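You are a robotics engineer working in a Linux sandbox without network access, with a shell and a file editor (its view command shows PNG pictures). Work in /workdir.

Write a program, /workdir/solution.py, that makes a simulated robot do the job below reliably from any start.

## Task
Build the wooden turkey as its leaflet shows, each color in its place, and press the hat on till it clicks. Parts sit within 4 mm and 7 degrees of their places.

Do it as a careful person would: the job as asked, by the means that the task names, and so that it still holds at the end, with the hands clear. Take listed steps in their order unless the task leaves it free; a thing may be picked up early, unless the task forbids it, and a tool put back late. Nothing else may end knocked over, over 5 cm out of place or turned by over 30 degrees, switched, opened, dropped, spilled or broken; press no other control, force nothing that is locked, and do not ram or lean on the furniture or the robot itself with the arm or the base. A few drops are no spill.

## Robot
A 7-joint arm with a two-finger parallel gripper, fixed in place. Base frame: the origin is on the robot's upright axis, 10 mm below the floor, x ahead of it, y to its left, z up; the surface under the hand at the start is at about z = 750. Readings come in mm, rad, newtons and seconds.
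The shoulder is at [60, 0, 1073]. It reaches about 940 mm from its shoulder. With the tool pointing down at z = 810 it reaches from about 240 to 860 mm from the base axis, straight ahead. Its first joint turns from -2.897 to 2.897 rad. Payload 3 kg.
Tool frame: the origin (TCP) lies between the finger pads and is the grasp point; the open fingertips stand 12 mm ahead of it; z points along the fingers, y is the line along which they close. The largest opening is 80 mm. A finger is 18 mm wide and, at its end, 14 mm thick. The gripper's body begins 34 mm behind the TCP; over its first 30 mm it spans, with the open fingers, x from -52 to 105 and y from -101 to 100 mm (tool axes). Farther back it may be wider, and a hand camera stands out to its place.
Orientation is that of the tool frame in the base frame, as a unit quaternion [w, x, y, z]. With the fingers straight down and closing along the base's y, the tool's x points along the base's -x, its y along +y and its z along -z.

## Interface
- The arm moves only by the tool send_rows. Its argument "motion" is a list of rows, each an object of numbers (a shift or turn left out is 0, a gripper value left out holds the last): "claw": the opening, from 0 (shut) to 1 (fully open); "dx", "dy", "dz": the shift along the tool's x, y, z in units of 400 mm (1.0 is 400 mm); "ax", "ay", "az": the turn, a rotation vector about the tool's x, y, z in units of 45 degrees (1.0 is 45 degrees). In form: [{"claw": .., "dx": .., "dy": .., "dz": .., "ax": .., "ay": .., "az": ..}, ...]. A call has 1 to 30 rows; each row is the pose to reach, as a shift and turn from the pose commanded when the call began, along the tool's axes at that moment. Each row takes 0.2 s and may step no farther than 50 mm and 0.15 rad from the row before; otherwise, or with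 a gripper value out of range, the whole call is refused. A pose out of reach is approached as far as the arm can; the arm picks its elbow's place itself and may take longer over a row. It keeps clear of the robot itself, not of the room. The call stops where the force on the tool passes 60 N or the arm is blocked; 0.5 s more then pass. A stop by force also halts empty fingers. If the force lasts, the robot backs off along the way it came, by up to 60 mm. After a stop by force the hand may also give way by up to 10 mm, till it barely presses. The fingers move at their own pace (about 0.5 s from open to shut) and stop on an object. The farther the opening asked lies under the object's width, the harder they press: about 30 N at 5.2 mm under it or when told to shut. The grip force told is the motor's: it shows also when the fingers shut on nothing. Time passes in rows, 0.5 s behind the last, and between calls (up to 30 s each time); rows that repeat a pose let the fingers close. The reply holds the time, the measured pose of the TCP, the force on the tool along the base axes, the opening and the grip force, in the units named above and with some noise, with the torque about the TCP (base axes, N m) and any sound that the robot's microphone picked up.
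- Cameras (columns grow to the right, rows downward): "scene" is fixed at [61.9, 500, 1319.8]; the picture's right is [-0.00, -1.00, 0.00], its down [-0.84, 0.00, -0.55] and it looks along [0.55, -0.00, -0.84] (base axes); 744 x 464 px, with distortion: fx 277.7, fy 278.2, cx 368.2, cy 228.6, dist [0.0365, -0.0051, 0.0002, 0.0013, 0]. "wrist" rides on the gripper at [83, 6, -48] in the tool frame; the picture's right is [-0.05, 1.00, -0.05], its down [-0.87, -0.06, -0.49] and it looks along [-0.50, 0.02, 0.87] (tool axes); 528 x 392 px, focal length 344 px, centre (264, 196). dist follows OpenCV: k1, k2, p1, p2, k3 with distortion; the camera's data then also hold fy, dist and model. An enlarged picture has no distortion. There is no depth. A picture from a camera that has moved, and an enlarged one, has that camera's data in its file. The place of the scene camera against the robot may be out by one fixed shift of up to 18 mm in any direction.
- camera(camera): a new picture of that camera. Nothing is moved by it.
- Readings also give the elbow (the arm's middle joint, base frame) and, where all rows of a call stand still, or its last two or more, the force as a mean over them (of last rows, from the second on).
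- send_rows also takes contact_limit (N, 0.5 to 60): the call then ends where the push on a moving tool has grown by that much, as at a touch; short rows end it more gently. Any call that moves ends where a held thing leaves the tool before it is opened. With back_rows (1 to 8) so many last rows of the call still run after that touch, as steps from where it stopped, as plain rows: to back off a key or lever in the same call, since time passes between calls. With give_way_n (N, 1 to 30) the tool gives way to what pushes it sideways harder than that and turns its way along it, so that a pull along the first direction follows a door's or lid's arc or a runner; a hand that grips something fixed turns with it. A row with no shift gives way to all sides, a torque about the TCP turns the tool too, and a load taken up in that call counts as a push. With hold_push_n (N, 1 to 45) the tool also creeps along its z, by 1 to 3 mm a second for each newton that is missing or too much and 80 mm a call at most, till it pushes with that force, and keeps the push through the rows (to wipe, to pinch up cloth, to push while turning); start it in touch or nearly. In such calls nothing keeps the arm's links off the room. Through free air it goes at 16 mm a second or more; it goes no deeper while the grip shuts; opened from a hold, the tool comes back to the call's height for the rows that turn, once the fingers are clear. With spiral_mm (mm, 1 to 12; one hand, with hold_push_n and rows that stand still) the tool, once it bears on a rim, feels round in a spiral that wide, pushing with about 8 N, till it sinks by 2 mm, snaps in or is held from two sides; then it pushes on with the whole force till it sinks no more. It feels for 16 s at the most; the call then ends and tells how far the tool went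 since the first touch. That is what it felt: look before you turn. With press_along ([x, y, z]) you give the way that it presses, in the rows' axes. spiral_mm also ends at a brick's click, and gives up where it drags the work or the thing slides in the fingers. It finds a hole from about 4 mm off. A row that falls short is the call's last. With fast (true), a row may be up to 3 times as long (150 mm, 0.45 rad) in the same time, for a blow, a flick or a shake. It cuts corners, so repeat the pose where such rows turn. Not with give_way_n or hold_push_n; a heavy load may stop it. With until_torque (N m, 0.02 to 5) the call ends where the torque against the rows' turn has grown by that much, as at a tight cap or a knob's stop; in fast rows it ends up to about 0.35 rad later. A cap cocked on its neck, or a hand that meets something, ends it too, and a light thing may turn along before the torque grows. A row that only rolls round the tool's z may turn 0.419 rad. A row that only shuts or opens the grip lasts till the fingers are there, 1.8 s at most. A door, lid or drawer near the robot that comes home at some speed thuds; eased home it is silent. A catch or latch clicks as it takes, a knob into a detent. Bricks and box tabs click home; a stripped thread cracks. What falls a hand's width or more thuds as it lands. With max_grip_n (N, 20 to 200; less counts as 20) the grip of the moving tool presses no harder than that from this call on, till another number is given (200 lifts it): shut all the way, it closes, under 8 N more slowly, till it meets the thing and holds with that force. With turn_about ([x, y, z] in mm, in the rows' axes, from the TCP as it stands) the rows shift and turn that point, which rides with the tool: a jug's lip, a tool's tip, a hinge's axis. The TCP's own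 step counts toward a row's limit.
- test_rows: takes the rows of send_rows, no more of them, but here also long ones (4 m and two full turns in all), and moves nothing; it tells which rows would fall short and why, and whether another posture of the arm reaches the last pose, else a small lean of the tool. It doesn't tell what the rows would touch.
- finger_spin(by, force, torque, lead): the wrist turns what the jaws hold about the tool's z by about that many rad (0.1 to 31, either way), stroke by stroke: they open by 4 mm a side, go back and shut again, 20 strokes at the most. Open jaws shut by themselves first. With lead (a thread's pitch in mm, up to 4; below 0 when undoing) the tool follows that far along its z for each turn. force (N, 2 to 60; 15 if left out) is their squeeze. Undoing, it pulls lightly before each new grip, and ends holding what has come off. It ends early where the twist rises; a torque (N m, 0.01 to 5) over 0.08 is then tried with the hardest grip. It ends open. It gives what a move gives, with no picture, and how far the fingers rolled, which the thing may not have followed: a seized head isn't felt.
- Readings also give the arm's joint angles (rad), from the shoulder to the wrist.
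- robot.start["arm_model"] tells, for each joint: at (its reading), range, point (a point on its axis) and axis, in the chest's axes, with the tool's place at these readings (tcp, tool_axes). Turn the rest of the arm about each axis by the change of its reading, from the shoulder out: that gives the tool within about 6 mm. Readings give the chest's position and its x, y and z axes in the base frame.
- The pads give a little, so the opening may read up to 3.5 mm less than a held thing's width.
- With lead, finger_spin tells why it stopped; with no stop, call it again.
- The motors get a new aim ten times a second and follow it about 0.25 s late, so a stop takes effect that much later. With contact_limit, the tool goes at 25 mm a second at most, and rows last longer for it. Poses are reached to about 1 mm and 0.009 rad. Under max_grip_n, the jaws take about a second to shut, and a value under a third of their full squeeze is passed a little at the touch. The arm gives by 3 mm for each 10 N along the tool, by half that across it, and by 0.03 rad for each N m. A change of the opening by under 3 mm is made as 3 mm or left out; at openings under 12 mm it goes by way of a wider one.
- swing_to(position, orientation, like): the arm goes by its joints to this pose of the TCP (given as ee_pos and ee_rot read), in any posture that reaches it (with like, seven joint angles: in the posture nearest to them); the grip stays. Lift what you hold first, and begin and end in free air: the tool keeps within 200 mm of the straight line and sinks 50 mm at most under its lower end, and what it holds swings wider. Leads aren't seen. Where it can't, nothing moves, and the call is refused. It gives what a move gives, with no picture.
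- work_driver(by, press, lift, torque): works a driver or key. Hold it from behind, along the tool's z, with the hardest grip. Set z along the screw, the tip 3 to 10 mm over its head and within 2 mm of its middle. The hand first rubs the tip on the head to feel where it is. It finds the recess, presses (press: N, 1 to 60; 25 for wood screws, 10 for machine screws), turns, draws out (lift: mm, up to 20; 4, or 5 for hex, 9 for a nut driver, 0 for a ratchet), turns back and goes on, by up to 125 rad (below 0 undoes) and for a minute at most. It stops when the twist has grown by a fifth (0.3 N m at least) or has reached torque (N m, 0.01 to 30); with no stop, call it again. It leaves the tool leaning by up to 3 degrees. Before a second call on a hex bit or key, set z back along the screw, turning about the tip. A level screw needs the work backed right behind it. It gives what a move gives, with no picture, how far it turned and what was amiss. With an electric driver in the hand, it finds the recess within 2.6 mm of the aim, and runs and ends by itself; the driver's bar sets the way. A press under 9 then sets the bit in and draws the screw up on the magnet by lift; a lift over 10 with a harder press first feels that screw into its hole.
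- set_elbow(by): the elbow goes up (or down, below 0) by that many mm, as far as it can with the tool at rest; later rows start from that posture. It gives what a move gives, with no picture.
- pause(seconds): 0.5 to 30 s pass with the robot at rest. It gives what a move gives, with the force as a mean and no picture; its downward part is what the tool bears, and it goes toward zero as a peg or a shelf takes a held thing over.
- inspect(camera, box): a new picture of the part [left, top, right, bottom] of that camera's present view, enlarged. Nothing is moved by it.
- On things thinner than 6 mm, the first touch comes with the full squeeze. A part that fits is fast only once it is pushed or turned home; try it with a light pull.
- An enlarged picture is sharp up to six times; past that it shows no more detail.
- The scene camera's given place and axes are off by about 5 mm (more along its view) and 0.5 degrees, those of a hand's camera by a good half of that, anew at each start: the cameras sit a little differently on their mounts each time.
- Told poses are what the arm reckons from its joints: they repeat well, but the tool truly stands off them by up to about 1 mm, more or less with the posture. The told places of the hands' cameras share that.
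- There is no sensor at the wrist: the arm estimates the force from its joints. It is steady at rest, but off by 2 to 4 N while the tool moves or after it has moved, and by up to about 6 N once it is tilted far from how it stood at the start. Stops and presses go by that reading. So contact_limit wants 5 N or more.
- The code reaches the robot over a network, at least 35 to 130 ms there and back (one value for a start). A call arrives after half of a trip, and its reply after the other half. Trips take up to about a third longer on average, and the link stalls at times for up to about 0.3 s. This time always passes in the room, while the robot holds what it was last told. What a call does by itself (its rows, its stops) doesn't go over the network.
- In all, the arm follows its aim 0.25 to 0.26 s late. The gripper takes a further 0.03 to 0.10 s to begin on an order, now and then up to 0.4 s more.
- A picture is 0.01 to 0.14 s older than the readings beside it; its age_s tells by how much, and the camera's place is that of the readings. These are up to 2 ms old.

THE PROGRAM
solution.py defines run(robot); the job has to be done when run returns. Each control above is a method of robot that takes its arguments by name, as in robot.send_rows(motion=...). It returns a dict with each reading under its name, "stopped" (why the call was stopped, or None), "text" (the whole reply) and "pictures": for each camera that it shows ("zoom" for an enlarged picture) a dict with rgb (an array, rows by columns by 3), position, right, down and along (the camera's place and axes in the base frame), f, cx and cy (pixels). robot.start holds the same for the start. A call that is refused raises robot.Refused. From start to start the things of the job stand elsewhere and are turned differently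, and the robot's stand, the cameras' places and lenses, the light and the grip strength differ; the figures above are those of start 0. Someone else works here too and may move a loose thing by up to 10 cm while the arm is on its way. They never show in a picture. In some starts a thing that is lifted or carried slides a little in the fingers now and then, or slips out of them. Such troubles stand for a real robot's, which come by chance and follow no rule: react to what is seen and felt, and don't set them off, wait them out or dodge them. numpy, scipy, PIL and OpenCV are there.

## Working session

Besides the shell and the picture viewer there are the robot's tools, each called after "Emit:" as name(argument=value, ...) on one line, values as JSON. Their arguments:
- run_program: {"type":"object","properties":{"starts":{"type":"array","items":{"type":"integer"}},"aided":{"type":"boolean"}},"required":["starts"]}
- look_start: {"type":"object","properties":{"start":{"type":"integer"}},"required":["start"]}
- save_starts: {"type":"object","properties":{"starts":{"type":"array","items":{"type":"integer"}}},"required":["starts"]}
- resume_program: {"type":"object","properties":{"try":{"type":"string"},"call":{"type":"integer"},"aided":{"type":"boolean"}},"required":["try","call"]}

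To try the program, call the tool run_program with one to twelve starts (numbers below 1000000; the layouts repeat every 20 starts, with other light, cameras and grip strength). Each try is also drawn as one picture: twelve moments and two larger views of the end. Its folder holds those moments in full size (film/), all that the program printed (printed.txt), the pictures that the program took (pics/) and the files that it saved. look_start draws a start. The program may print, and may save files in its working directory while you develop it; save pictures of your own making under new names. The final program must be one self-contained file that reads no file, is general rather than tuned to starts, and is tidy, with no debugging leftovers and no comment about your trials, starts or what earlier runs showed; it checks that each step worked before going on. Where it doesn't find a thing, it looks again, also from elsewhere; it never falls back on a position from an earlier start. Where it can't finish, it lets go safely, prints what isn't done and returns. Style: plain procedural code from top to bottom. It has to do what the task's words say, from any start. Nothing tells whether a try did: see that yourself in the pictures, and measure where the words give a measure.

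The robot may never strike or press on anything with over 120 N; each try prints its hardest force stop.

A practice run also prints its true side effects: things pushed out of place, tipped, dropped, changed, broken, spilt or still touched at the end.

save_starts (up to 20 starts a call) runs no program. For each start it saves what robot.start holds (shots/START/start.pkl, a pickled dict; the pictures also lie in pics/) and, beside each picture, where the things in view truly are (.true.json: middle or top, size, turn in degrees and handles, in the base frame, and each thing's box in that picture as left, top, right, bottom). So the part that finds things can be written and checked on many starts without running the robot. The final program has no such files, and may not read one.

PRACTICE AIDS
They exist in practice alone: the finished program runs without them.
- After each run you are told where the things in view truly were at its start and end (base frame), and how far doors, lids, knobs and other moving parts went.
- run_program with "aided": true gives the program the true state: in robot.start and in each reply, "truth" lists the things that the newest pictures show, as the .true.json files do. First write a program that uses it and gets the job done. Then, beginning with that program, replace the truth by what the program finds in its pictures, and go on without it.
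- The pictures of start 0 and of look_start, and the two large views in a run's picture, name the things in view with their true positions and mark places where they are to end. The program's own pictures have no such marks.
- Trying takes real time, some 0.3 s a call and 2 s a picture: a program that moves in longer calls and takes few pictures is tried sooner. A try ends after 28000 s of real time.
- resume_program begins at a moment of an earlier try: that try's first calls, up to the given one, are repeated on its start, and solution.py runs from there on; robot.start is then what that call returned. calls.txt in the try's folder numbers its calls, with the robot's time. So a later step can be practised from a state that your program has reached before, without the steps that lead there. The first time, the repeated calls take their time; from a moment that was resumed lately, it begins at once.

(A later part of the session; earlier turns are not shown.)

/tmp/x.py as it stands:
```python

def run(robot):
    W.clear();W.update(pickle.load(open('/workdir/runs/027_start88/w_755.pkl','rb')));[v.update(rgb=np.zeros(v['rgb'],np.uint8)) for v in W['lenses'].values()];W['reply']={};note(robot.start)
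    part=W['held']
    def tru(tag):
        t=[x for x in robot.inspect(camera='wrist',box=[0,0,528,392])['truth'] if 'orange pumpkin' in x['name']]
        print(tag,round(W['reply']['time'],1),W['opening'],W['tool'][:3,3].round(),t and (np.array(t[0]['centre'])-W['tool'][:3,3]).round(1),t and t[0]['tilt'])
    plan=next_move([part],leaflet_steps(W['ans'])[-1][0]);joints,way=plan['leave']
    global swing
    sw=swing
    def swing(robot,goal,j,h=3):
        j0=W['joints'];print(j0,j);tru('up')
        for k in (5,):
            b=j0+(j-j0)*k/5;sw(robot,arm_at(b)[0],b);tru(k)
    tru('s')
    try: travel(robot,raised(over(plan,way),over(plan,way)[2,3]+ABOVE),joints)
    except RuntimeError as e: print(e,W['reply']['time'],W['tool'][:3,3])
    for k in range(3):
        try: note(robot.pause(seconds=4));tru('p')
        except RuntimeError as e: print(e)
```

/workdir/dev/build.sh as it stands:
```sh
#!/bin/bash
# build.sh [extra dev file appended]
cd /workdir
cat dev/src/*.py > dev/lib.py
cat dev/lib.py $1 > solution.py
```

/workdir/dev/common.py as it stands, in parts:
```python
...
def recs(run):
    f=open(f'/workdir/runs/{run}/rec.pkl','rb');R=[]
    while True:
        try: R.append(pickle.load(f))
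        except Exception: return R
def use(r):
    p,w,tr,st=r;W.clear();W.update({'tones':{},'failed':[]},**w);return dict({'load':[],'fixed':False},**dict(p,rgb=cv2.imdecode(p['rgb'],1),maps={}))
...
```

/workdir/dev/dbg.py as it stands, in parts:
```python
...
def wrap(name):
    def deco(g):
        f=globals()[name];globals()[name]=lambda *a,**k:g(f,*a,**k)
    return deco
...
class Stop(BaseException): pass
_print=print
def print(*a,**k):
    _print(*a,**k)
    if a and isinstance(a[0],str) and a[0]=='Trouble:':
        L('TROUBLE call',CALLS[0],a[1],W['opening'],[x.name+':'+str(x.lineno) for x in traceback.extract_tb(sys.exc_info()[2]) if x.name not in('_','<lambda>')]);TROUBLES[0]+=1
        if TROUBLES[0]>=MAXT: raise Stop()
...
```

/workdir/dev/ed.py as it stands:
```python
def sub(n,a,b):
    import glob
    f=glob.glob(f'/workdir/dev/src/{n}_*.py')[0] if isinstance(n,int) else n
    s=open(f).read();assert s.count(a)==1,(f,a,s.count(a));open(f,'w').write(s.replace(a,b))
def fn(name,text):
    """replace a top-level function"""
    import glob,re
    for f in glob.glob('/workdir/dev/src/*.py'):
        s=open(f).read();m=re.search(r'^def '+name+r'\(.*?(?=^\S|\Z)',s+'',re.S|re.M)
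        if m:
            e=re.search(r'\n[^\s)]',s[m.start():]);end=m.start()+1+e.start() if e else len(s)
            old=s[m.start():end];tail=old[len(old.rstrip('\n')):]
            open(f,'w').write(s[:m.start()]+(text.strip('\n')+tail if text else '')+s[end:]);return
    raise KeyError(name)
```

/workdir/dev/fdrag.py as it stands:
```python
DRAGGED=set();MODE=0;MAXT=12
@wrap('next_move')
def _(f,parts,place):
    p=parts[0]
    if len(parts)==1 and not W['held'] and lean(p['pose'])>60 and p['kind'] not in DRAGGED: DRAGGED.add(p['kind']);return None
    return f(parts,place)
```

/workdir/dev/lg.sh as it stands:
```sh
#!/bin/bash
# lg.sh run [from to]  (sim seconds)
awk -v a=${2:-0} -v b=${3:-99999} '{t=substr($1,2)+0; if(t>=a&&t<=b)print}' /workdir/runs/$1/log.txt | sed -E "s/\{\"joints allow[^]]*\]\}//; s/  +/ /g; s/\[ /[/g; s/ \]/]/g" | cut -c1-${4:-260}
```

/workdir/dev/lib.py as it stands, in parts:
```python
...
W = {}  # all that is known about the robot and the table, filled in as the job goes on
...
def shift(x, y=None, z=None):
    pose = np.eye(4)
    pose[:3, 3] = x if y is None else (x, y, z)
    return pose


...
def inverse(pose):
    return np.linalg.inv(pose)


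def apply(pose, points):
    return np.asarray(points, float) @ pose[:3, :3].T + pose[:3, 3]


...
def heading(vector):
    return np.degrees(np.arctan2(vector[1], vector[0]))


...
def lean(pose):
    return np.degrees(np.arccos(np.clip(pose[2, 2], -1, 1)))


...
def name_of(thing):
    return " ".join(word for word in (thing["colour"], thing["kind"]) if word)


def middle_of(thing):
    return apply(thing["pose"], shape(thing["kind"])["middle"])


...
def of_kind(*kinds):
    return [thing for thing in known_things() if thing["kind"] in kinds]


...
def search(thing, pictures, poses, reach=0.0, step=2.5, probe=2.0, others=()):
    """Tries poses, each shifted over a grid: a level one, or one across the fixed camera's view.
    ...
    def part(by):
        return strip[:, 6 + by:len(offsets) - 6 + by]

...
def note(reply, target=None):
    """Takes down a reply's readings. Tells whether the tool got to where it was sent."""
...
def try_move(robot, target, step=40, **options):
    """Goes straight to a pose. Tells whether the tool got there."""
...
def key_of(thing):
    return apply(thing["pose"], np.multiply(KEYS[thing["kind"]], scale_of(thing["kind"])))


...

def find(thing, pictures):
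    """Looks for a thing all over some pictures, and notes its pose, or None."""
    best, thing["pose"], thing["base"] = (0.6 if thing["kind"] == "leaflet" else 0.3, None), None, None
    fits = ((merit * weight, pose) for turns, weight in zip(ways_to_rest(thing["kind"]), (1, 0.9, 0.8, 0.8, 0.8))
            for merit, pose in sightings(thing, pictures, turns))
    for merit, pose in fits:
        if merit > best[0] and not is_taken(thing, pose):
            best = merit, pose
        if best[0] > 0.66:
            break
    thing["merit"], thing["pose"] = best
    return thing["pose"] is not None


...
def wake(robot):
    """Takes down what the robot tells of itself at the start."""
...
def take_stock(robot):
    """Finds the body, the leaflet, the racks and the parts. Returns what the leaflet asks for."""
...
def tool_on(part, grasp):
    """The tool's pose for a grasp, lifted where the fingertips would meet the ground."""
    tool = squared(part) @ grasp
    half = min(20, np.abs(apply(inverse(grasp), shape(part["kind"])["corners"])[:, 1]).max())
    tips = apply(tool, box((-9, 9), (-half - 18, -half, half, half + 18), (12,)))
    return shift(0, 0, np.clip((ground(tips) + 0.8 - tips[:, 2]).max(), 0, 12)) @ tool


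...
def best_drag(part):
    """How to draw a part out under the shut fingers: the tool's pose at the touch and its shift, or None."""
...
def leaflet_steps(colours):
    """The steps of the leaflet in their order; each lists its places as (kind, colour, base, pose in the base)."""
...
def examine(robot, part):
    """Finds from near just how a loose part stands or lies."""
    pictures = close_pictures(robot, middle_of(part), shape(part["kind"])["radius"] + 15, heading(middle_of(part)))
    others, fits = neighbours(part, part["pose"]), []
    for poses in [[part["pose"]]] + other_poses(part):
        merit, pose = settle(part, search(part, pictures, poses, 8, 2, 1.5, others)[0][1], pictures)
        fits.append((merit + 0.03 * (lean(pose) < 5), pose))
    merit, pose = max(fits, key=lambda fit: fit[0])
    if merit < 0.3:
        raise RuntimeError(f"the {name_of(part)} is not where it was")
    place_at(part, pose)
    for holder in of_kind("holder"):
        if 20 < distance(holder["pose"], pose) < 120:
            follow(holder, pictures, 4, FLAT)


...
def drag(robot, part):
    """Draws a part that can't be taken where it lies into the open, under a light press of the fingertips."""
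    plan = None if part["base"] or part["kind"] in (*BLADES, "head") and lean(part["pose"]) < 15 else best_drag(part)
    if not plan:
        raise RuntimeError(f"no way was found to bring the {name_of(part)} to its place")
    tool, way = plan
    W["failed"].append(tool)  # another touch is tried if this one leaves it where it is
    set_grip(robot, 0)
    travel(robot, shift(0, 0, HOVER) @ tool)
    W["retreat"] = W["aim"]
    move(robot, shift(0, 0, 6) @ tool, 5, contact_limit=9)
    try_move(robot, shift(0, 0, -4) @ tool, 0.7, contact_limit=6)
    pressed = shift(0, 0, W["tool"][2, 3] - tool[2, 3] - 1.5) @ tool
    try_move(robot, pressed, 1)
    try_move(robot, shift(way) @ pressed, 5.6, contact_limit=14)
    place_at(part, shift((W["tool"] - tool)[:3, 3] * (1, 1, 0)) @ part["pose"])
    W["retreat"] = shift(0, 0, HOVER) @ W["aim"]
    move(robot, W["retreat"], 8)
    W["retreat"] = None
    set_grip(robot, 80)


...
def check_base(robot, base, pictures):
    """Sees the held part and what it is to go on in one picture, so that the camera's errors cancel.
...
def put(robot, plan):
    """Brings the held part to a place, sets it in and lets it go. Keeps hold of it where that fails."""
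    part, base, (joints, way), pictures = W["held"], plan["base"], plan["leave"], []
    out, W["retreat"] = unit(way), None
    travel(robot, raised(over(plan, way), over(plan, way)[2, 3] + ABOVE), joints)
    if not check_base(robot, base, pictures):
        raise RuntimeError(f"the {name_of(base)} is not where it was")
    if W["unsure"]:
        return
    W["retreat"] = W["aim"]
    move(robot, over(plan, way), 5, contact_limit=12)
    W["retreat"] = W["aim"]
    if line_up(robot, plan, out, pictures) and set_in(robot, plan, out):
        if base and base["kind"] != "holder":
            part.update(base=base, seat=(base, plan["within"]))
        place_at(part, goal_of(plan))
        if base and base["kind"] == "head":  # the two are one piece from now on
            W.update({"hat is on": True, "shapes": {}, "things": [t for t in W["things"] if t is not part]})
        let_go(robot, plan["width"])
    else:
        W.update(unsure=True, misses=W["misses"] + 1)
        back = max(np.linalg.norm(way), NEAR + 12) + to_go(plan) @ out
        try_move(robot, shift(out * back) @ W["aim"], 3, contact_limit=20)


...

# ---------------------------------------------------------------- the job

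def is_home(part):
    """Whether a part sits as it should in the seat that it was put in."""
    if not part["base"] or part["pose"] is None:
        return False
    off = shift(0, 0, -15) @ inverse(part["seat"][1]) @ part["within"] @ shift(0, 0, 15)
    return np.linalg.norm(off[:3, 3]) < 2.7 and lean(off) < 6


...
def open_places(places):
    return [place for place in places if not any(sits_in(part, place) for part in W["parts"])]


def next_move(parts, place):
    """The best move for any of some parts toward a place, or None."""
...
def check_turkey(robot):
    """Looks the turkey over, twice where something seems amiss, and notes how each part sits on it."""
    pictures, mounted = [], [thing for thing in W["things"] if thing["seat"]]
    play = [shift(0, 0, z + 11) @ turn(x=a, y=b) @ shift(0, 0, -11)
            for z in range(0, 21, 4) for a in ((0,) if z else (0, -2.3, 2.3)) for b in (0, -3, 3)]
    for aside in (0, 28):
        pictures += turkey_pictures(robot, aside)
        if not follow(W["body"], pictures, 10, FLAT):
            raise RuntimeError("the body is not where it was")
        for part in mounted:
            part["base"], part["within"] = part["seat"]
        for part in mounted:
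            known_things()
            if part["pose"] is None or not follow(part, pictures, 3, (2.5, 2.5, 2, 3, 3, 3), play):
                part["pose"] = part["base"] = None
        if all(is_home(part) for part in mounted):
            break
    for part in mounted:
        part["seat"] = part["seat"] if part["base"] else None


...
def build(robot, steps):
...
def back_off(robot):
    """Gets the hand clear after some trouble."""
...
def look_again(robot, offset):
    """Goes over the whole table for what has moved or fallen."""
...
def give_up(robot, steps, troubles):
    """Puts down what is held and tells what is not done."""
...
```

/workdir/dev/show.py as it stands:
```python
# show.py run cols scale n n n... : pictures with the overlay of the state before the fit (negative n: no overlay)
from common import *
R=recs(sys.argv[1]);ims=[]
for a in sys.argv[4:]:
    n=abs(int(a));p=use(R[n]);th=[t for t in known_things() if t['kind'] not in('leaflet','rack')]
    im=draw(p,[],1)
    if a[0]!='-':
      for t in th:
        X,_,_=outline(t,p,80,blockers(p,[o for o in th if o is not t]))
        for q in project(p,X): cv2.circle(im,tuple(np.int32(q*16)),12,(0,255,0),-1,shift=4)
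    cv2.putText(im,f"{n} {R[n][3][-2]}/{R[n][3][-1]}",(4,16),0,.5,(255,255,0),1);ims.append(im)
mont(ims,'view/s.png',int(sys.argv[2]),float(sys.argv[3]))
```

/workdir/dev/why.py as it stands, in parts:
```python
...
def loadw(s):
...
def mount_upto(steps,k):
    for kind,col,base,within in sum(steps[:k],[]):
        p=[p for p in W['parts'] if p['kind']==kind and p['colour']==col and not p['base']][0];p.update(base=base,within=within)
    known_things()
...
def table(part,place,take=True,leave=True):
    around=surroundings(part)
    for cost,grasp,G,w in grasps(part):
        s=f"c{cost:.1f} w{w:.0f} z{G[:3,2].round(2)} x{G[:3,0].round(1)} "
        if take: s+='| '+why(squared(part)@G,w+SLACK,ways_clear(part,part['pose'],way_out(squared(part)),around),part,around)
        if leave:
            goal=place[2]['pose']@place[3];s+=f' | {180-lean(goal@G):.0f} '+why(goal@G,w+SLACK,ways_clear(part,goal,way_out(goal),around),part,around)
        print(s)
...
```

```bash
cd /workdir; export OMP_NUM_THREADS=1 OPENBLAS_NUM_THREADS=1; cat > /tmp/e.py <<'E'
from ed import *
sub(6,'''    try_move(robot, shift(0, 0, -4) @ tool, 0.7, contact_limit=6)
    pressed = shift(0, 0, W["tool"][2, 3] - tool[2, 3] - 1.5) @ tool
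    try_move(robot, pressed, 1)
    try_move(robot, shift(way) @ pressed, 5.6, contact_limit=14)
''','''    pressing = {"hold_push_n": 7, "press_along": (-tool[2, :3]).tolist()}
    note(robot.send_rows(motion=[{"dz": 0.0}] * 15, **pressing))
    try_move(robot, shift(way) @ W["aim"], 5.6, contact_limit=16, **pressing)
''')
sub(6,'''    if not check_base(robot, base, pictures):
        raise RuntimeError(f"the {name_of(base)} is not where it was")
''','''    part["seat"] = (base, plan["within"]) if base and base["kind"] != "holder" else None  # it may also fall into it
    if not check_base(robot, base, pictures):
        raise RuntimeError(f"the {name_of(base)} is not where it was")
''')
sub(6,'''        if base and base["kind"] != "holder":
            part.update(base=base, seat=(base, plan["within"]))
''','''        part["base"] = base if part["seat"] else None
''')
sub(6,'''if thing["seat"]]''','''if thing["seat"] and thing is not W["held"]]''')
sub(6,'''    if not part["base"] or part["pose"] is None:
        return False''','''    if not part["base"] or part["pose"] is None or part["kind"] == "hat" and not W.get("hat is on"):
        return False''')
E
cd dev; PYTHONPATH=$PYTHONPATH:. python /tmp/e.py; cd ..; grep -B3 DRAG runs/036_start119/log.txt runs/036_start102/log.txt | grep ADV
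cat > /tmp/t.py <<'E'
import sys;sys.path.insert(0,'dev')
from why import *
R=recs('036_start102')
for n in (407,434,461,490,517):
    use(R[n]);W['failed']=[];part=of_kind('head')[0];steps=leaflet_steps(W['ans']);t=time.time()
    m=next_move([part],steps[3][0]);print(middle_of(part).round(),apply(inverse(W['body']['pose']),middle_of(part)).round(),m and (round(m['cost'],1),round(m['width'],1),m['base'] and m['base']['kind'],round(180-lean(tool_on(part,m['grasp'])))),time.time()-t)
    if not m: print(best_drag(part))
E
dev/build.sh dev/dbg.py; python /tmp/t.py
```

```text
runs/036_start119/log.txt-[424|39] ADV call 311
runs/036_start119/log.txt-[1188|123] ADV call 867
runs/036_start119/log.txt-[1665|181] ADV call 1182
runs/036_start119/log.txt-[2043|241] ADV call 1416
runs/036_start102/log.txt-[517|123] ADV call 315
runs/036_start102/log.txt-[1046|174] ADV call 655
runs/036_start102/log.txt-[1685|255] ADV call 1038
runs/036_start102/log.txt-[2054|316] ADV call 1259Traceback (most recent call last):
  File "/tmp/t.py", line 6, in <module>
    m=next_move([part],steps[3][0]);print(middle_of(part).round(),apply(inverse(W['body']['pose']),middle_of(part)).round(),m and (round(m['cost'],1),round(m['width'],1),m['base'] and m['base']['kind'],round(180-lean(tool_on(part,m['grasp'])))),time.time()-t)
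  File "/workdir/dev/lib.py", line 1876, in next_move
    plans = [plan for plan in (plan_for(part, *place[2:], direct) for part in parts) if plan]
                              ^^^^^^^^^^^^^^^^^^^^^^^^^^^^^^^^^^^^^^^^^^^^^^^^^^^^^^
  File "/workdir/dev/lib.py", line 1876, in <genexpr>
    plans = [plan for plan in (plan_for(part, *place[2:], direct) for part in parts) if plan]
                               ~~~~~~~~^^^^^^^^^^^^^^^^^^^^^^^^^^
  File "/workdir/dev/lib.py", line 1393, in plan_for
    around, known = surroundings(part), {}
                    ~~~~~~~~~~~~^^^^^^
  File "/workdir/dev/lib.py", line 660, in surroundings
    return cKDTree(np.vstack(clouds))
                   ~~~~~~~~~^^^^^^^^
    return _nx.concatenate(arrs, 0, dtype=dtype, casting=casting)
           ~~~~~~~~~~~~~~~^^^^^^^^^^^^^^^^^^^^^^^^^^^^^^^^^^^^^^^
ValueError: all the input array dimensions except for the concatenation axis must match exactly, but along dimension 1, the array at index 0 has size 1 and the array at index 1 has size 3
```

```bash
cd /workdir; export OMP_NUM_THREADS=1 OPENBLAS_NUM_THREADS=1; sed -i "s/use(R\[n\]);W\['failed'\]=\[\]/use(R[n]);W['failed']=[];W['clutter']=pickle.load(open('runs\/036_start102\/w0.pkl','rb'))['clutter']/" /tmp/t.py; python /tmp/t.py; python dev/show.py 036_start102 3 0.9 404 405 406 514 515 516
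```

```text
[672. -21. 755.] [-54. 131.  15.] (np.float64(10.6), np.float64(37.1), None, 40) 1.0234053134918213
[678. -25. 752.] [-58. 135.  12.] (np.float64(11.5), np.float64(35.8), None, 40) 1.8428676128387451
[677. -27. 753.] [-56. 137.  14.] (np.float64(12.4), np.float64(36.9), None, 40) 1.2018630504608154
[703.  10. 751.] [-91. 109.  11.] None 1.2486369609832764
(array([[  0.16,  -0.98,  -0.07, 681.91],
       [ -0.89,  -0.17,   0.42,  14.14],
       [ -0.42,   0.  ,  -0.91, 787.78],
       [  0.  ,   0.  ,   0.  ,   1.  ]]), array([ 73.91, -30.61,   0.  ]))
[703.  20. 751.] [-94.  99.  11.] None 0.7134764194488525
(array([[  0.16,  -0.98,  -0.07, 682.39],
       [ -0.89,  -0.17,   0.42,  23.39],
       [ -0.42,   0.  ,  -0.91, 787.7 ],
       [  0.  ,   0.  ,   0.  ,   1.  ]]), array([ 73.91, -30.61,   0.  ]))
```

View /workdir/view/s.png

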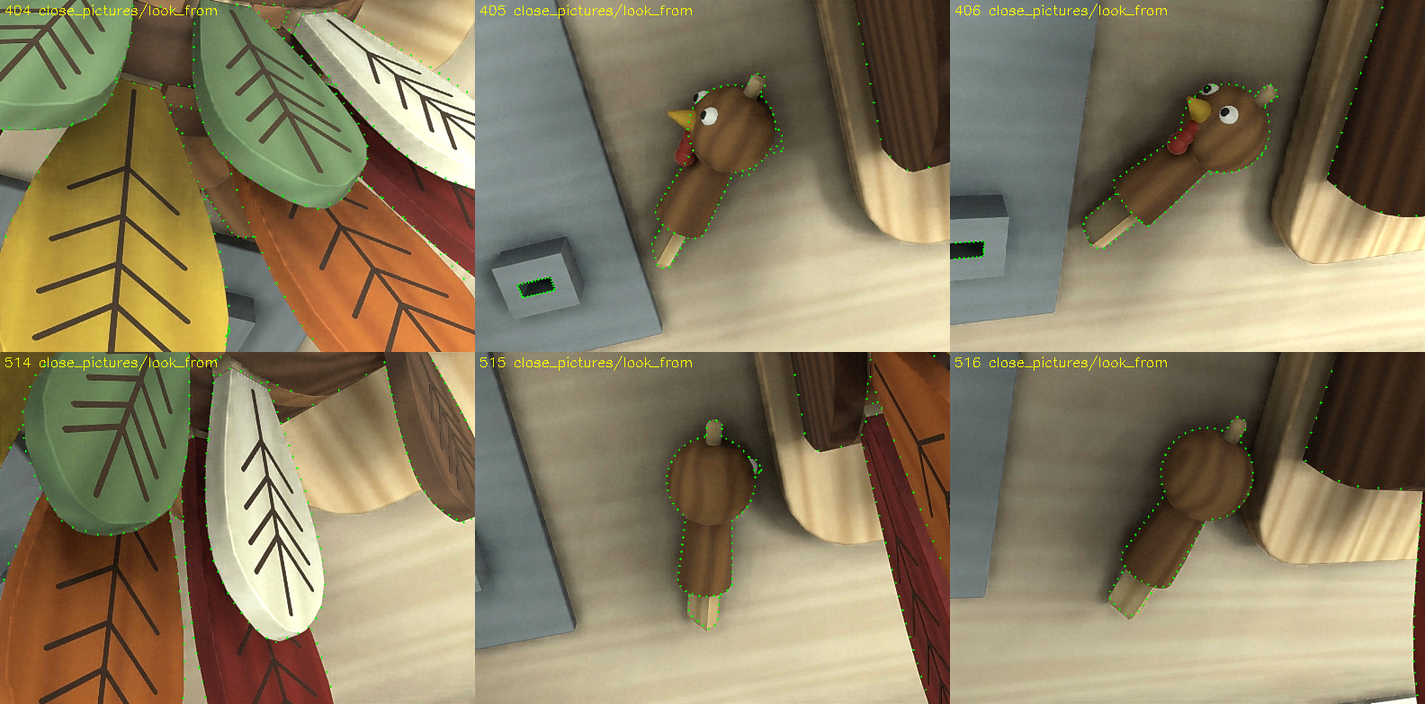

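```bash
cd /workdir; cat > dev/stopdrag.py <<'E'
@wrap('drag')
def _(f,robot,part):
    p0=middle_of(part);f(robot,part);_print('from',p0.round(),'to',middle_of(part).round())
    try: examine(robot,part)
    except RuntimeError as e: _print(e)
    _print('seen',middle_of(part).round(),lean(part['pose']));raise Stop()
E
(cat dev/dbg.py dev/fdrag.py dev/stopdrag.py; echo "RESUME=('036_start119',311)") > /tmp/x.py; dev/build.sh /tmp/x.py
```

```text
(no output)
```

Emit:
resume_program(try="036_start119", call=311, aided=true)

```text
start 119: the program ran to its end; ended at 478 s after 30 calls; force stops 0; side effects: turkey large3 was dropped, not set down; picture: runs/037_start119/film.png
truly, at the start (base frame, mm): turkey body middle [494.0, 421.0, 797.0], turned 114.0 degrees; large red feather middle [239.0, 637.0, 818.0], turned -53.0 degrees; large orange feather middle [291.0, 567.0, 818.0], turned -53.0 degrees; large yellow feather middle [298.0, 733.0, 818.0], turned -53.0 degrees; large red feather middle [400.0, 595.0, 818.0], turned -53.0 degrees; large orange feather middle [349.0, 664.0, 818.0], turned -53.0 degrees; small cream feather middle [597.0, 8.0, 799.0], turned 132.0 degrees; small green feather middle [110.0, 587.0, 799.0], turned -70.0 degrees; small green feather middle [642.0, 274.0, 799.0], turned -48.0 degrees; small cream feather middle [740.0, 138.0, 799.0], turned -40.0 degrees; turkey wing middle [573.0, 165.0, 789.0], turned 116.0 degrees; turkey wing middle [701.0, 236.0, 789.0], turned -63.0 degrees; turkey head middle [616.0, 103.0, 769.0], turned -23.0 degrees; white pumpkin middle [649.0, 218.0, 772.0], turned -23.0 degrees; orange pumpkin middle [640.0, 19.0, 772.0], turned 149.0 degrees; turkey hat middle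 [211.0, 496.0, 768.0], turned 137.0 degrees
truly, at the end (base frame, mm): turkey body middle [460.0, 406.0, 797.0], turned 114.0 degrees; large red feather middle [448.0, 309.0, 851.0], turned 114.0 degrees; large orange feather middle [433.0, 342.0, 879.0], turned -66.0 degrees; large yellow feather middle [298.0, 733.0, 818.0], turned -53.0 degrees; large red feather middle [447.0, 229.0, 762.0], turned -177.0 degrees; large orange feather middle [379.0, 460.0, 851.0], turned -66.0 degrees; small cream feather middle [597.0, 8.0, 799.0], turned 132.0 degrees; small green feather middle [110.0, 587.0, 799.0], turned -70.0 degrees; small green feather middle [642.0, 274.0, 799.0], turned -48.0 degrees; small cream feather middle [740.0, 138.0, 799.0], turned -40.0 degrees; turkey wing middle [573.0, 165.0, 789.0], turned 116.0 degrees; turkey wing middle [701.0, 236.0, 789.0], turned -63.0 degrees; turkey head middle [616.0, 103.0, 769.0], turned -23.0 degrees; white pumpkin middle [649.0, 218.0, 772.0], turned -23.0 degrees; orange pumpkin middle [640.0, 19.0, 772.0], turned 149.0 degrees; turkey hat middle [211.0, 496.0, 768.0], turned 137.0 degrees
royro cggc wo 0.989
from [453. 234. 764.] to [398. 179. 764.]
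the red large is not where it was
seen [398. 179. 764.] 101.46890515136192
```

```bash
cd /workdir; export OMP_NUM_THREADS=1 OPENBLAS_NUM_THREADS=1; dev/lg.sh 037_start119 0 9999 420; python dev/show.py 037_start119 3 0.8 0 1 2
```

```text
[424|3] PUSHBODY None
[424|3] ADV call 312
[444|4] EXAMINE red large 2 [0.71, 0.77, 0.06, 0.71, 0.2, 0.22, 0.13, 0.25] [-0.5 0.4 0.3 -0.1 0.1 1.6] at [452.6 233.9 764.] lean 101.5
[444|7] DRAG call 324 red large (array([455., 190., 772.]), 0, array([-57., -57., 0.]))
[456|7] PUSH 7 ee_pos: [455.3, 190.2, 771.9] | wrist_force: [-1.9, 1.9, 6.3] | mean force: [-1.13, 1.49, 4.95] | ft_torque: [-0.09, -0.14, 0.11] | gripper_width: 0.0 | grasp_force: 23.2
[460|7] PUSH 7 ee_pos: [400.1, 135.3, 759.3] | wrist_force: [1.7, 6.9, 8.1] | ft_torque: [0.14, 0.15, 0.05] | gripper_width: 0.0 | grasp_force: 24.1
[464|7] mv [1.4 1.7 -12.6] F [1.7 6.9 8.1] None 
[466|7] mv [-1.7 -1.4 -2.6] F [-0.3 1.3 -0.1] None 
[478|8] END
```

View /workdir/view/s.png

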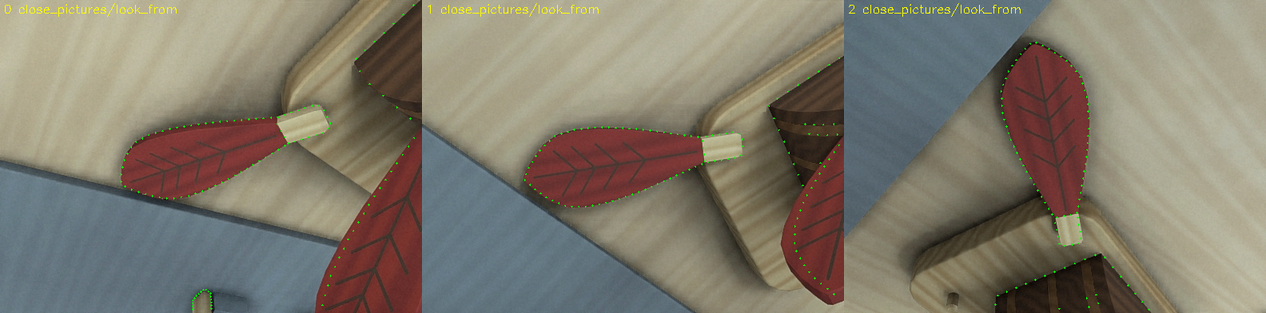

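```bash
cd /workdir; (grep -E "EXAMINE|DRAG" runs/036_start102/log.txt | grep -B1 -A1 "DRAG call 324";  grep -E "EXAMINE|DRAG|find small" runs/036_start102/log.txt | grep -B1 -A1 "DRAG call 664"; grep -E "EXAMINE|DRAG" runs/036_start119/log.txt | grep -B1 -A1 "DRAG call 878") | sed -E "s/  +/ /g"; cat dev/t_chain.py; cat dev/falls.py | tail -25
```

```text
[528|123] EXAMINE red large 94 [0.72, 0.73, 0.04, 0.72, 0.38, 0.19, 0.07, 0.25] [ 0.2 0.2 -0.1 -0.1 -0.2 -1.2] at [594.1 296. 748.5] lean 85.9
[528|130] DRAG call 324 red large (array([607., 308., 766.]), 0, array([37., 15., 0.]))
[564|131] EXAMINE red large 97 [0.74, 0.8, 0.03, 0.74, 0.39, 0.17, 0.04, 0.25] [ 2. -0.7 -2.2 -1. -1.9 1.7] at [629.6 309.3 748.7] lean 85.2
[1059|175] EXAMINE cream small 183 [0.92, 0.92, 0.11, 0.82, 0.82, 0.44, 0.16, 0.3] [ 0.3 1.1 0.6 -0.6 0. -27.8] at [389.6 295.8 759. ] lean 82.6
[1059|176] DRAG call 664 cream small (array([377., 294., 787.]), 0, array([40., 0., 0.]))
[1178|191] find small cream 0.58 (array([391., 288., 751.]), 90)
[1201|124] EXAMINE cream small 251 [0.69, 0.69, 0.08, 0.69, 0.48, 0.25, 0.18, 0.25] [ 0.2 -1.4 -0.1 1.2 0. 10.2] at [481.5 238.4 754.4] lean 84.3
[1201|126] DRAG call 878 cream small (array([488., 230., 774.]), 25, array([37., 15., 0.]))
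[1236|127] EXAMINE cream small 254 [0.62, 0.62, 0.15, 0.47, 0.32, 0.17, 0.16, 0.22] [ 1.1 0.2 0.5 -1.1 -1.5 0.6] at [518.1 252.3 755.5] lean 83.2
from falls import *
C=[c for c in cases()]+['119']
for name in (C[int(sys.argv[1])::2] if len(sys.argv[1])==1 else sys.argv[1:]):
    part,place=case(name);m=middle_of(part);out=f"{name} {part['kind'][:3]} {lean(part['pose']):.0f} h{m[2]-W['table']:.0f}";t0=time.time()
    for n in range(6):
        m=next_move([part],place)
        if not m:
            d=best_drag(part)
            if not d: out+=' FAIL';break
            part['pose']=shift(d[1])@part['pose'];out+=f' drag{np.linalg.norm(d[1]):.0f}'
            if part['kind'] in BLADES:
                q=resting(part['kind'],turn(z=heading(part['pose'][:,2])+90)@turn(x=90),key_of(part))
                if surroundings(part).query(cloud_of(dict(part,pose=q)))[0].min()>3: part['pose']=q
            continue
        T=tool_on(part,m['grasp']);goal=pose_at(m['base'],m['within'])
        out+=f" >{m['base']['kind'][:3] if m['base'] else 'top' if goal[2,3]-W['table']>20 and part['kind'] in BLADES else 'spot%.0f'%lean(goal)}:{m['cost']:.0f}(w{m['width']:.0f},t{180-lean(T):.0f})";part['pose']=goal
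        if m['base'] is place[2]: break
        if part['kind'] in('hat','pumpkin') and lean(goal)<30: part['pose']=resting(part['kind'],np.eye(4),key_of(part))
    else: out+=' LOOP'
    print(out,round(time.time()-t0),flush=True)
from why import *
def cases():
    out=[];seen=set()
    for f in sorted(glob.glob('dev/falls/*.pkl')):
        w,p,place,moved=pickle.load(open(f,'rb'));n=f[10:-4]
        for j,(i,q) in enumerate(moved):
            key=(n[:3],i,tuple(q[:2,3].round(-1)))
            if key not in seen and (w['parts'][i] is p or w['parts'][i]['kind']==p['kind'] in BLADES): seen.add(key);out.append(f'{n}:{j}')
    return out
def case(name):
    if name=='119':
        state('035_start119',265);steps=leaflet_steps(W['ans']);place=open_places(sum(steps,[]))[0]
        return [p for p in of_kind('large') if lean(p['pose'])>70][0],place
    n,j=name.split(':');w,p,place,moved=pickle.load(open(f'dev/falls/{n}.pkl','rb'));W.clear();W.update(w)
    i,q=moved[int(j)];part=W['parts'][i];part['pose']=q
    for i,q in moved:
        t=W['parts'][i]
        if t is p or t is not part and cKDTree(cloud_of(t)).query(cloud_of(part))[0].min()<3 or cKDTree(cloud_of(dict(t,pose=q))).query(cloud_of(part))[0].min()<3: t['pose']=q
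    return part,place
```

```bash
cd /workdir; cat > /tmp/e.py <<'E'
from ed import *
fn('run','''
def run(robot):
    wake(robot)
    steps, setbacks, troubles = [], [], (RuntimeError, ValueError, robot.Refused)
    while not setbacks or setbacks.count(setbacks[-1]) < PATIENCE:
        try:
            if setbacks:
                back_off(robot)
            if steps:
                look_again(robot, (0, 7, -7)[len(setbacks) % 3])
            else:
                steps = leaflet_steps(take_stock(robot))
            build(robot, steps)
            print("The turkey is built.")
            return
        except troubles as trouble:
            print("Trouble:", trouble)
            setbacks.append(len(open_places(sum(steps, []))))
    give_up(robot, steps, troubles)
''')
sub(6,'''# ---------------------------------------------------------------- the job

''','''# ---------------------------------------------------------------- the job

PATIENCE = 12  # after so many troubles at one stage of the job it is given up


''')
E
cd dev; PYTHONPATH=$PYTHONPATH:. python /tmp/e.py; cd ..; (cat dev/dbg.py dev/fdrag.py dev/stopdrag.py; echo "RESUME=('036_start102',655)") > /tmp/x.py; dev/build.sh /tmp/x.py
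```

```text
(no output)
```

Emit:
resume_program(try="036_start102", call=655, aided=true)

```text
start 102: the program ran to its end; ended at 1767 s after 432 calls; force stops 0; side effects: none; picture: runs/038_start102/film.png
truly, at the start (base frame, mm): turkey body middle [651.0, 110.0, 787.0], turned -164.0 degrees; large red feather middle [466.0, 442.0, 807.0], turned -77.0 degrees; large orange feather middle [485.0, 363.0, 807.0], turned -77.0 degrees; large yellow feather middle [552.0, 504.0, 807.0], turned -77.0 degrees; large red feather middle [589.0, 347.0, 807.0], turned -77.0 degrees; large orange feather middle [570.0, 425.0, 807.0], turned -77.0 degrees; small cream feather middle [752.0, -154.0, 789.0], turned -74.0 degrees; small green feather middle [753.0, -242.0, 789.0], turned 103.0 degrees; small green feather middle [693.0, -88.0, 789.0], turned -69.0 degrees; small cream feather middle [344.0, 467.0, 789.0], turned -75.0 degrees; turkey wing middle [632.0, -145.0, 779.0], turned -78.0 degrees; turkey wing middle [538.0, -290.0, 779.0], turned 99.0 degrees; turkey head middle [636.0, -397.0, 751.0], turned -63.0 degrees; white pumpkin middle [594.0, -254.0, 764.0], turned 115.0 degrees; orange pumpkin middle [368.0, 318.0, 764.0], turned -21.0 degrees; turkey hat middle [701.0, -257.0, 760.0], turned 56.0 degrees
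truly, at the end (base frame, mm): turkey body middle [585.0, 90.0, 787.0], turned -165.0 degrees; large red feather middle [671.0, 64.0, 838.0], turned 15.0 degrees; large orange feather middle [521.0, 26.0, 838.0], turned 15.0 degrees; large yellow feather middle [597.0, 43.0, 873.0], turned -165.0 degrees; large red feather middle [554.0, 33.0, 864.0], turned -165.0 degrees; large orange feather middle [639.0, 55.0, 864.0], turned -165.0 degrees; small green feather middle [572.0, 64.0, 853.0], turned -165.0 degrees; small green feather middle [608.0, 73.0, 853.0], turned 15.0 degrees; small cream feather middle [541.0, 56.0, 838.0], turned 15.0 degrees; turkey wing middle [524.0, -360.0, 750.0], turned 141.0 degrees; turkey head middle [636.0, -397.0, 751.0], turned -63.0 degrees; white pumpkin middle [541.0, -306.0, 764.0], turned 112.0 degrees; orange pumpkin middle [368.0, 318.0, 764.0], turned -21.0 degrees; turkey hat middle [647.0, -315.0, 760.0], turned 53.0 degrees; small feather rack middle [583.0, -241.0, 751.0], turned -81.0 degrees; shirt basket middle [906.0, -404.0, 770.0], turned -166.0 degrees
royro cggc wo 0.92
Trouble: the cream small is not where it was
Trouble: no way was found to bring the cream small to its place
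Trouble: the dark wing slipped out of the fingers
from [ 577. -300.  757.] to [ 521. -356.  757.]
seen [ 524. -360.  750.] 90.01154024514214
```

```bash
cd /workdir; grep -E "TROUBLE|DROP|DRAG|FETCH|EXAMINE|find|BODY" runs/038_start102/log.txt | sed -E "s/  +/ /g" | cut -c1-200 | head -50
```

```text
[1046|4] PUSHBODY None
[1063|4] TROUBLE call 665 the cream small is not where it was 39.0 ['run:2056', 'build:1998', 'advance:1900', 'examine:1606']
[1131|8] BODY 20 [0.89, 0.86, 0.57, 0.57] [ 0.2 0.3 -0.1 -0. 0. -0. ]
[1152|20] find small cream 0.35 (array([317., 352., 745.]), 96)
[1152|23] PUSHBODY None
[1181|24] EXAMINE cream small 27 [0.3, 0.3, 0.1, 0.22, 0.31, 0.19, 0.09, 0.25] [-11.2 -1.2 2.9 3. 4.5 8.9] at [315.1 353.7 736. ] lean 92.0
[1181|24] DRAG call 741 cream small None
[1181|24] TROUBLE call 741 no way was found to bring the cream small to its place 39.0 ['run:2056', 'build:1998', 'advance:1903', 'drag:1645']
[1250|27] BODY 45 [0.88, 0.86, 0.55, 0.56] [ 0.2 -0.1 -0.1 0. 0. -0. ]
[1271|41] find small cream 0.35 (array([519., 265., 748.]), 82)
[1271|44] PUSHBODY None
[1301|45] EXAMINE cream small 52 [0.51, 0.51, 0.11, 0.51, 0.22, 0.23, 0.1, 0.19] [ 0.5 0.7 0. 1.6 -0.2 -6.7] at [519. 265.1 747.2] lean 83.2
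[1301|46] FETCH call 817 cream small cost 4.1 w 31.3 tilt 5 to body
[1366|50] EXAMINE green small 61 [0.78, 0.78, 0.78, 0.07, 0.12, 0.19, 0.18] [ 0.2 0.6 0.6 0.1 -0.1 -0.5] at [692.4 -87.8 788.4] lean 0.1
[1366|52] FETCH call 854 green small cost 1.9 w 5.5 tilt 0 to body
[1427|54] EXAMINE green small 70 [0.76, 0.76, 0.76, 0.05, 0.12, 0.13, 0.23] [-0. 0.5 0.2 0.3 -0.4 -1.5] at [ 753.3 -241.7 788.1] lean 0.1
[1427|55] FETCH call 892 green small cost 3.6 w 5.5 tilt 0 to body
[1518|64] EXAMINE dark wing 83 [0.88, 0.88, 0.88, 0.13, 0.22, 0.23, 0.2] [-0.4 0.4 0.2 -0.2 0.2 0.3] at [ 538.1 -289.4 779.4] lean 0.2
[1518|67] FETCH call 941 dark wing cost 2.1 w 33.4 tilt 31 to body
[1539|67] TROUBLE call 952 the dark wing slipped out of the fingers 0.0 ['run:2056', 'build:1998', 'advance:1908', 'fetch:1636', 'move:723', 'try_move:719', 'note:705']
[1610|70] BODY 103 [0.87, 0.82, 0.58, 0.41] [ 0.2 0.1 0.3 0. 0. -0. ]
[1632|81] find wing dark 0.57 (array([ 577., -299., 756.]), 85)
[1632|84] PUSHBODY None
[1661|88] EXAMINE dark wing 110 [0.85, 0.85, 0.85, 0.09, 0.21, 0.22, 0.85] [ 0.4 0.6 0.4 0.2 -0.7 0.2] at [ 632.1 -144.5 779.3] lean 0.3
[1661|91] FETCH call 1030 dark wing cost 2.1 w 33.4 tilt 39 to body
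[1736|93] EXAMINE dark wing 119 [0.87, 0.87, 0.14, 0.81, 0.48, 0.86, 0.24, 0.36] [ 0.4 -0.4 -1. -3.7 -0. 8.9] at [ 576.6 -300.5 757. ] lean 82.3
[1736|94] DRAG call 1070 dark wing (array([ 584., -294., 780.]), 0, array([-57., -57., 0.]))
[1767|95] EXAMINE dark wing 122 [0.75, 0.76, 0.15, 0.77, 0.36, 0.67, 0.18, 0.24] [ -8.1 2.5 -1.2 9.5 4. -36.2] at [ 523.8 -359.9 749.7] lean 90.0
```

```bash
cd /workdir; python - <<'E'
import re,glob
rows=[]
for f in sorted(glob.glob('runs/03[2-8]*/log.txt')):
    for l in open(f):
        m=re.search(r'EXAMINE (\w+ \w+) \d+ \[([^\]]*)\].*lean ([\d.]+)',l)
        if m: rows.append((max(map(float,m[2].split(','))),f[5:-8],m[1],m[3]))
print(len(rows))
for r in sorted(rows)[:14]: print(r)
E
```

```text
422
(0.3, '034_start81', 'red large', '90.0')
(0.3, '034_start81', 'red large', '90.0')
(0.31, '034_start81', 'red large', '90.0')
(0.31, '034_start81', 'red large', '90.0')
(0.31, '034_start81', 'red large', '90.0')
(0.31, '038_start102', 'cream small', '92.0')
(0.32, '035_start102', 'cream small', '92.7')
(0.32, '035_start102', 'cream small', '93.2')
(0.33, '035_start102', 'cream small', '91.7')
(0.36, '035_start102', 'cream small', '100.6')
(0.36, '035_start102', 'cream small', '100.9')
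(0.36, '035_start102', 'cream small', '100.9')
(0.36, '035_start102', 'cream small', '99.3')
(0.36, '035_start102', 'cream small', '99.3')
```

```bash
cd /workdir; python - <<'E'
import re,glob,collections
rows=collections.defaultdict(list)
for f in sorted(glob.glob('runs/03[2-8]*/log.txt')):
    for l in open(f):
        m=re.search(r'EXAMINE (\w+ \w+) \d+ \[([^\]]*)\].*lean ([\d.]+)',l)
        if m and max(map(float,m[2].split(',')))<.56: rows[f[5:-8],m[1]].append((max(map(float,m[2].split(','))),round(float(m[3]))))
for k,v in rows.items(): print(k,sorted(set(v)))
E
```

```text
('034_start81', 'red large') [(0.3, 90), (0.31, 90)]
('035_start102', 'cream small') [(0.32, 93), (0.33, 92), (0.36, 99), (0.36, 101), (0.37, 100), (0.38, 100)]
('036_start102', 'brown head') [(0.54, 82)]
('038_start102', 'cream small') [(0.31, 92), (0.51, 83)]
```

```bash
cd /workdir; export OMP_NUM_THREADS=1 OPENBLAS_NUM_THREADS=1; cat > /tmp/e.py <<'E'
from ed import *
sub(4,'''def find(thing, pictures):''','''def was_missed(thing, pose):
    """Whether a thing was once thought to be about there, and a closer look didn't bear that out."""
    return any(np.linalg.norm(key_of(dict(thing, pose=pose)) - spot) < 30 for spot in thing.get("missed at", ()))


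def find(thing, pictures):''')
sub(4,'''    for merit, pose in fits:
        if merit > best[0]''','''    for merit, pose in fits:
        merit *= 0.75 if was_missed(thing, pose) else 1
        if merit > best[0]''')
sub(6,'''    if merit < 0.3:
        raise RuntimeError(f"the {name_of(part)} is not where it was")''','''    if merit < (0.3 if was_missed(part, pose) else 0.42):
        part.setdefault("missed at", []).append(key_of(part))
        raise RuntimeError(f"the {name_of(part)} is not where it was")''')
E
cd dev; PYTHONPATH=$PYTHONPATH:. python /tmp/e.py; cd ..; dev/build.sh dev/dbg.py; cp -r dev/src bak/src_ctx9_a; cat dev/t_plan.py; (timeout 500 python dev/t_plan.py 035_start100 035_start101 035_start102 035_start103 035_start104 035_start105 > /tmp/a.txt 2>&1 &  timeout 500 python dev/t_plan.py 035_start106 035_start108 035_start112 035_start115 035_start118 035_start119 > /tmp/b.txt 2>&1; wait); cat /tmp/a.txt /tmp/b.txt | cut -c1-330
```

```text
from why import *
for s in sys.argv[1:]:
    steps=loadw(s);t0=time.time();c=fewest_choices(steps);push=best_push(steps);out=f'[{c}'
    if push: W['body']['pose']=shift(push[2]*push[0])@W['body']['pose'];out+=f' push{push[0]} {fewest_choices(steps)}'
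    out+=f' {time.time()-t0:.0f}s]'
    for step in steps:
        for place in step:
            kind,col,base,within=place
            for k in range(4):
                known_things();parts=[p for p in W['parts'] if p['kind']==kind and p['colour']==col and not p['base']]
                try: m=next_move([p for p in parts if p['pose'] is not None],place)
                except RuntimeError:
                    out+=f' {kind[:2]}:FAIL';parts[0].update(base=base,within=within);known_things();break
                p=m['part'];T=tool_on(p,m['grasp']);G=inverse(squared(p))@T
                goal=m['base']['pose']@m['within'] if m['base'] else m['within']
                out+=f" {kind[:2]}{'' if m['base'] is base else '*'}:{m['cost']:.1f}"+(f"(w{m['width']:.0f},{180-lean(T):.0f},{180-lean(goal@G):.0f},{hand_room(goal@G,m['width']+SLACK,surroundings(p)):.0f})" if m['cost']>4.5 else '')
                p['pose']=goal
                if m['base'] is base: p.update(base=base,within=m['within']);break
    print(s,out,round(time.time()-t0),flush=True)
035_start100 [6 5s] la:0.5 la:0.4 la:0.2 la:0.1 la:1.1 sm:2.1 sm:1.6 sm:2.0 sm:3.5 wi:2.6 wi:1.8 he*:4.9(w37,33,50,18) he:0.6 ha:0.0 pu:3.3 pu:3.4 47
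035_start101 [3 20s] la:0.7 la:2.7 la:0.1 la:0.9 la:1.0 sm:1.8 sm:4.7(w34,23,36,18) sm:2.1 sm:4.9(w6,0,12,7) wi:1.9 wi:5.9(w36,39,47,7) he*:3.8 he:0.6 ha:0.0 pu:4.2 pu:4.0 65
Traceback (most recent call last):
  File "/workdir/dev/t_plan.py", line 14, in <module>
    p=m['part'];T=tool_on(p,m['grasp']);G=inverse(squared(p))@T
      ~^^^^^^^^
TypeError: 'NoneType' object is not subscriptable
035_start106 [0 push100 5 32s] la:0.6 la:3.0 la:0.1 la:0.4 la:1.0 sm:2.0 sm:4.3 sm:1.9 sm:3.4 wi:2.4 wi:3.8 he*:4.8(w36,20,80,12) he:0.7 ha:0.1 pu:4.1 pu:3.7 79
035_start108 [5 5s] la:0.5 la:0.4 la:0.2 la:0.2 la:0.7 sm:2.3 sm:1.8 sm:2.0 sm:3.5 wi:2.9 wi:4.1 he*:2.0 he*:4.4 he:0.5 ha:0.0 pu:2.9 pu:3.6 41
035_start112 [0 push130 6 29s] la:0.4 la:2.1 la:0.1 la:0.4 la:0.7 sm:2.1 sm:4.2 sm:1.9 sm:3.6 wi:2.2 wi:3.7 he*:6.0(w22,12,70,7) he:0.6 ha:0.0 pu:3.8 pu:4.2 74
035_start115 [7 6s] la:6.8(w44,34,61,40) la:0.3 la:1.7 la:0.1 la:0.8 sm:2.6 sm:2.0 sm:3.8 sm:3.4 wi:2.9 wi:2.0 he*:4.3 he:0.7 ha:0.0 pu:3.3 pu:3.5 56
035_start118 [7 5s] la:0.4 la:0.5 la:0.6 la:0.2 la:0.9 sm:2.1 sm:2.1 sm:1.8 sm:3.3 wi:1.8 wi:1.9 he*:6.4(w36,16,90,15) he:0.7 ha:0.0 pu:3.4 pu:3.6 51
035_start119 [1 push40 5 11s] la:0.5 la:0.3 la:0.8 la:0.1 la:1.5 sm:2.5 sm:2.3 sm:2.1 sm:3.6 wi:1.9 wi:1.7 he*:15.7(w40,25,61,24) he:0.5 ha:0.0 pu:3.3 pu:3.4 49
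```

```bash
cd /workdir; export OMP_NUM_THREADS=1 OPENBLAS_NUM_THREADS=1; cat > /tmp/t.py <<'E'
import sys;sys.path.insert(0,'dev')
from why import *
steps=loadw('035_start119');mount_upto(steps,3);part=of_kind('head')[0]
print(middle_of(part),part['pose'][:3,2],heading(middle_of(part)),heading(part['pose'][:,2]),W['table'])
table(part,steps[3][0],leave=False)
E
python /tmp/t.py | grep -v "^c9\|^c1[0-9]" | awk '{print}' | sed -E "s/  +/ /g" | head -50
```

```text
[616.28 102.7 767.99] [ 0.25 -0.96 0.12] 9.460846691016684 -75.3315592812302 746.0241102154373
c0.0 w22 z[ 0.81 -0.12 -0.57] x[ 0.6 -0.1 0.8] | hit holder-16
c0.0 w22 z[ 0.87 -0.13 -0.47] x[ 0.5 -0.1 0.9] | hit holder-16
c0.0 w22 z[ 0.93 -0.13 -0.34] x[ 0.3 -0. 0.9] | hit holder-16
c0.0 w22 z[ 0.81 -0.12 -0.57] x[-0.6 0.1 -0.8] | hit holder-16
c0.0 w22 z[ 0.87 -0.13 -0.47] x[-0.5 0.1 -0.9] | hit holder-16
c0.0 w22 z[ 0.99 -0.14 0. ] x[ 0. 0. -1.] | hit holder-16
c0.0 w22 z[ 0.99 -0.14 -0. ] x[ 0. -0. 1.] | hit holder-16
c0.0 w22 z[ 0.93 -0.13 -0.34] x[-0.3 0. -0.9] | hit holder-16
c0.5 w38 z[ 0.16 -0.07 -0.98] x[ 0.9 -0.4 0.2] | hit ground/fence-83
c0.5 w38 z[ 0.16 -0.07 -0.98] x[-0.9 0.4 -0.2] | hit ground/fence-24
c0.5 w37 z[ 0.79 -0.36 -0.5 ] x[-0.5 0.2 -0.9] | hit holder-17
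c0.5 w37 z[ 0.79 -0.36 -0.5 ] x[ 0.5 -0.2 0.9] | hit holder-17
c0.5 w37 z[ 0.86 -0.39 -0.34] x[-0.3 0.1 -0.9] | hit holder-17
c0.5 w37 z[ 0.86 -0.39 -0.34] x[ 0.3 -0.1 0.9] | hit holder-17
c0.5 w37 z[ 0.7 -0.31 -0.64] x[ 0.6 -0.3 0.8] | hit holder-17
c0.5 w37 z[ 0.7 -0.31 -0.64] x[-0.6 0.3 -0.8] | hit holder-17
c0.5 w37 z[ 0.91 -0.41 0. ] x[ 0. 0. -1.] | hit holder-17
c0.5 w37 z[ 0.91 -0.41 -0. ] x[ 0. -0. 1.] | hit holder-17
c0.5 w37 z[ 0.31 -0.14 -0.94] x[-0.9 0.4 -0.3] | hit pumpkin-19
c0.5 w37 z[ 0.31 -0.14 -0.94] x[ 0.9 -0.4 0.3] | hit ground/fence-63
c0.6 w37 z[ 0.9 -0.4 -0.17] x[ 0.2 -0.1 1. ] | hit holder-18
c0.6 w37 z[ 0.9 -0.4 -0.17] x[-0.2 0.1 -1. ] | hit holder-18
c1.0 w24 z[ 0.81 -0.12 -0.57] x[-0.6 0.1 -0.8] | hit holder-9
c1.0 w24 z[ 0.81 -0.12 -0.57] x[ 0.6 -0.1 0.8] | hit pumpkin-17
c1.0 w24 z[ 0.87 -0.13 -0.47] x[-0.5 0.1 -0.9] | hit holder-9
c1.0 w24 z[ 0.87 -0.13 -0.47] x[ 0.5 -0.1 0.9] | hit pumpkin-9
c1.0 w24 z[ 0.93 -0.13 -0.34] x[-0.3 0. -0.9] | hit holder-7
c1.0 w24 z[ 0.93 -0.13 -0.34] x[ 0.3 -0. 0.9] | hit holder-7
c1.0 w24 z[ 0.99 -0.14 0. ] x[ 0. 0. -1.] | hit holder-6
c1.0 w24 z[ 0.99 -0.14 -0. ] x[ 0. -0. 1.] | hit holder-6
c1.5 w37 z[ 0.31 -0.14 -0.94] x[ 0.9 -0.4 0.3] | hit ground/fence-63
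c1.5 w37 z[ 0.31 -0.14 -0.94] x[-0.9 0.4 -0.3] | hit pumpkin-20
c1.5 w37 z[ 0.46 -0.2 -0.87] x[ 0.8 -0.4 0.5] | hit ground/fence-44
c1.5 w37 z[ 0.46 -0.2 -0.87] x[-0.8 0.4 -0.5] | hit pumpkin-14
c1.5 w37 z[ 0.59 -0.26 -0.77] x[-0.7 0.3 -0.6] | hit holder-12
c1.5 w37 z[ 0.59 -0.26 -0.77] x[ 0.7 -0.3 0.6] | hit ground/fence-27
c1.5 w38 z[ 0.16 -0.07 -0.98] x[ 0.9 -0.4 0.2] | hit ground/fence-83
c1.5 w38 z[ 0.16 -0.07 -0.98] x[-0.9 0.4 -0.2] | hit ground/fence-24
c1.5 w37 z[ 0.7 -0.31 -0.64] x[ 0.6 -0.3 0.8] | hit holder-14
c1.5 w37 z[ 0.7 -0.31 -0.64] x[-0.6 0.3 -0.8] | hit holder-14
c1.6 w37 z[ 0.79 -0.36 -0.5 ] x[ 0.5 -0.2 0.9] | hit holder-14
c1.6 w37 z[ 0.79 -0.36 -0.5 ] x[-0.5 0.2 -0.9] | hit holder-14
c1.7 w37 z[ 0.86 -0.39 -0.34] x[ 0.3 -0.1 0.9] | hit holder-15
c1.7 w37 z[ 0.9 -0.4 -0.17] x[-0.2 0.1 -1. ] | hit holder-17
c1.7 w37 z[ 0.86 -0.39 -0.34] x[-0.3 0.1 -0.9] | hit holder-15
c1.7 w37 z[ 0.91 -0.41 0. ] x[ 0. 0. -1.] | hit holder-17
c1.7 w37 z[ 0.9 -0.4 -0.17] x[ 0.2 -0.1 1. ] | hit holder-17
c1.7 w37 z[ 0.91 -0.41 -0. ] x[ 0. -0. 1.] | hit holder-17
c2.0 w23 z[ 0.87 -0.13 -0.47] x[ 0.5 -0.1 0.9] | hit pumpkin-16
```

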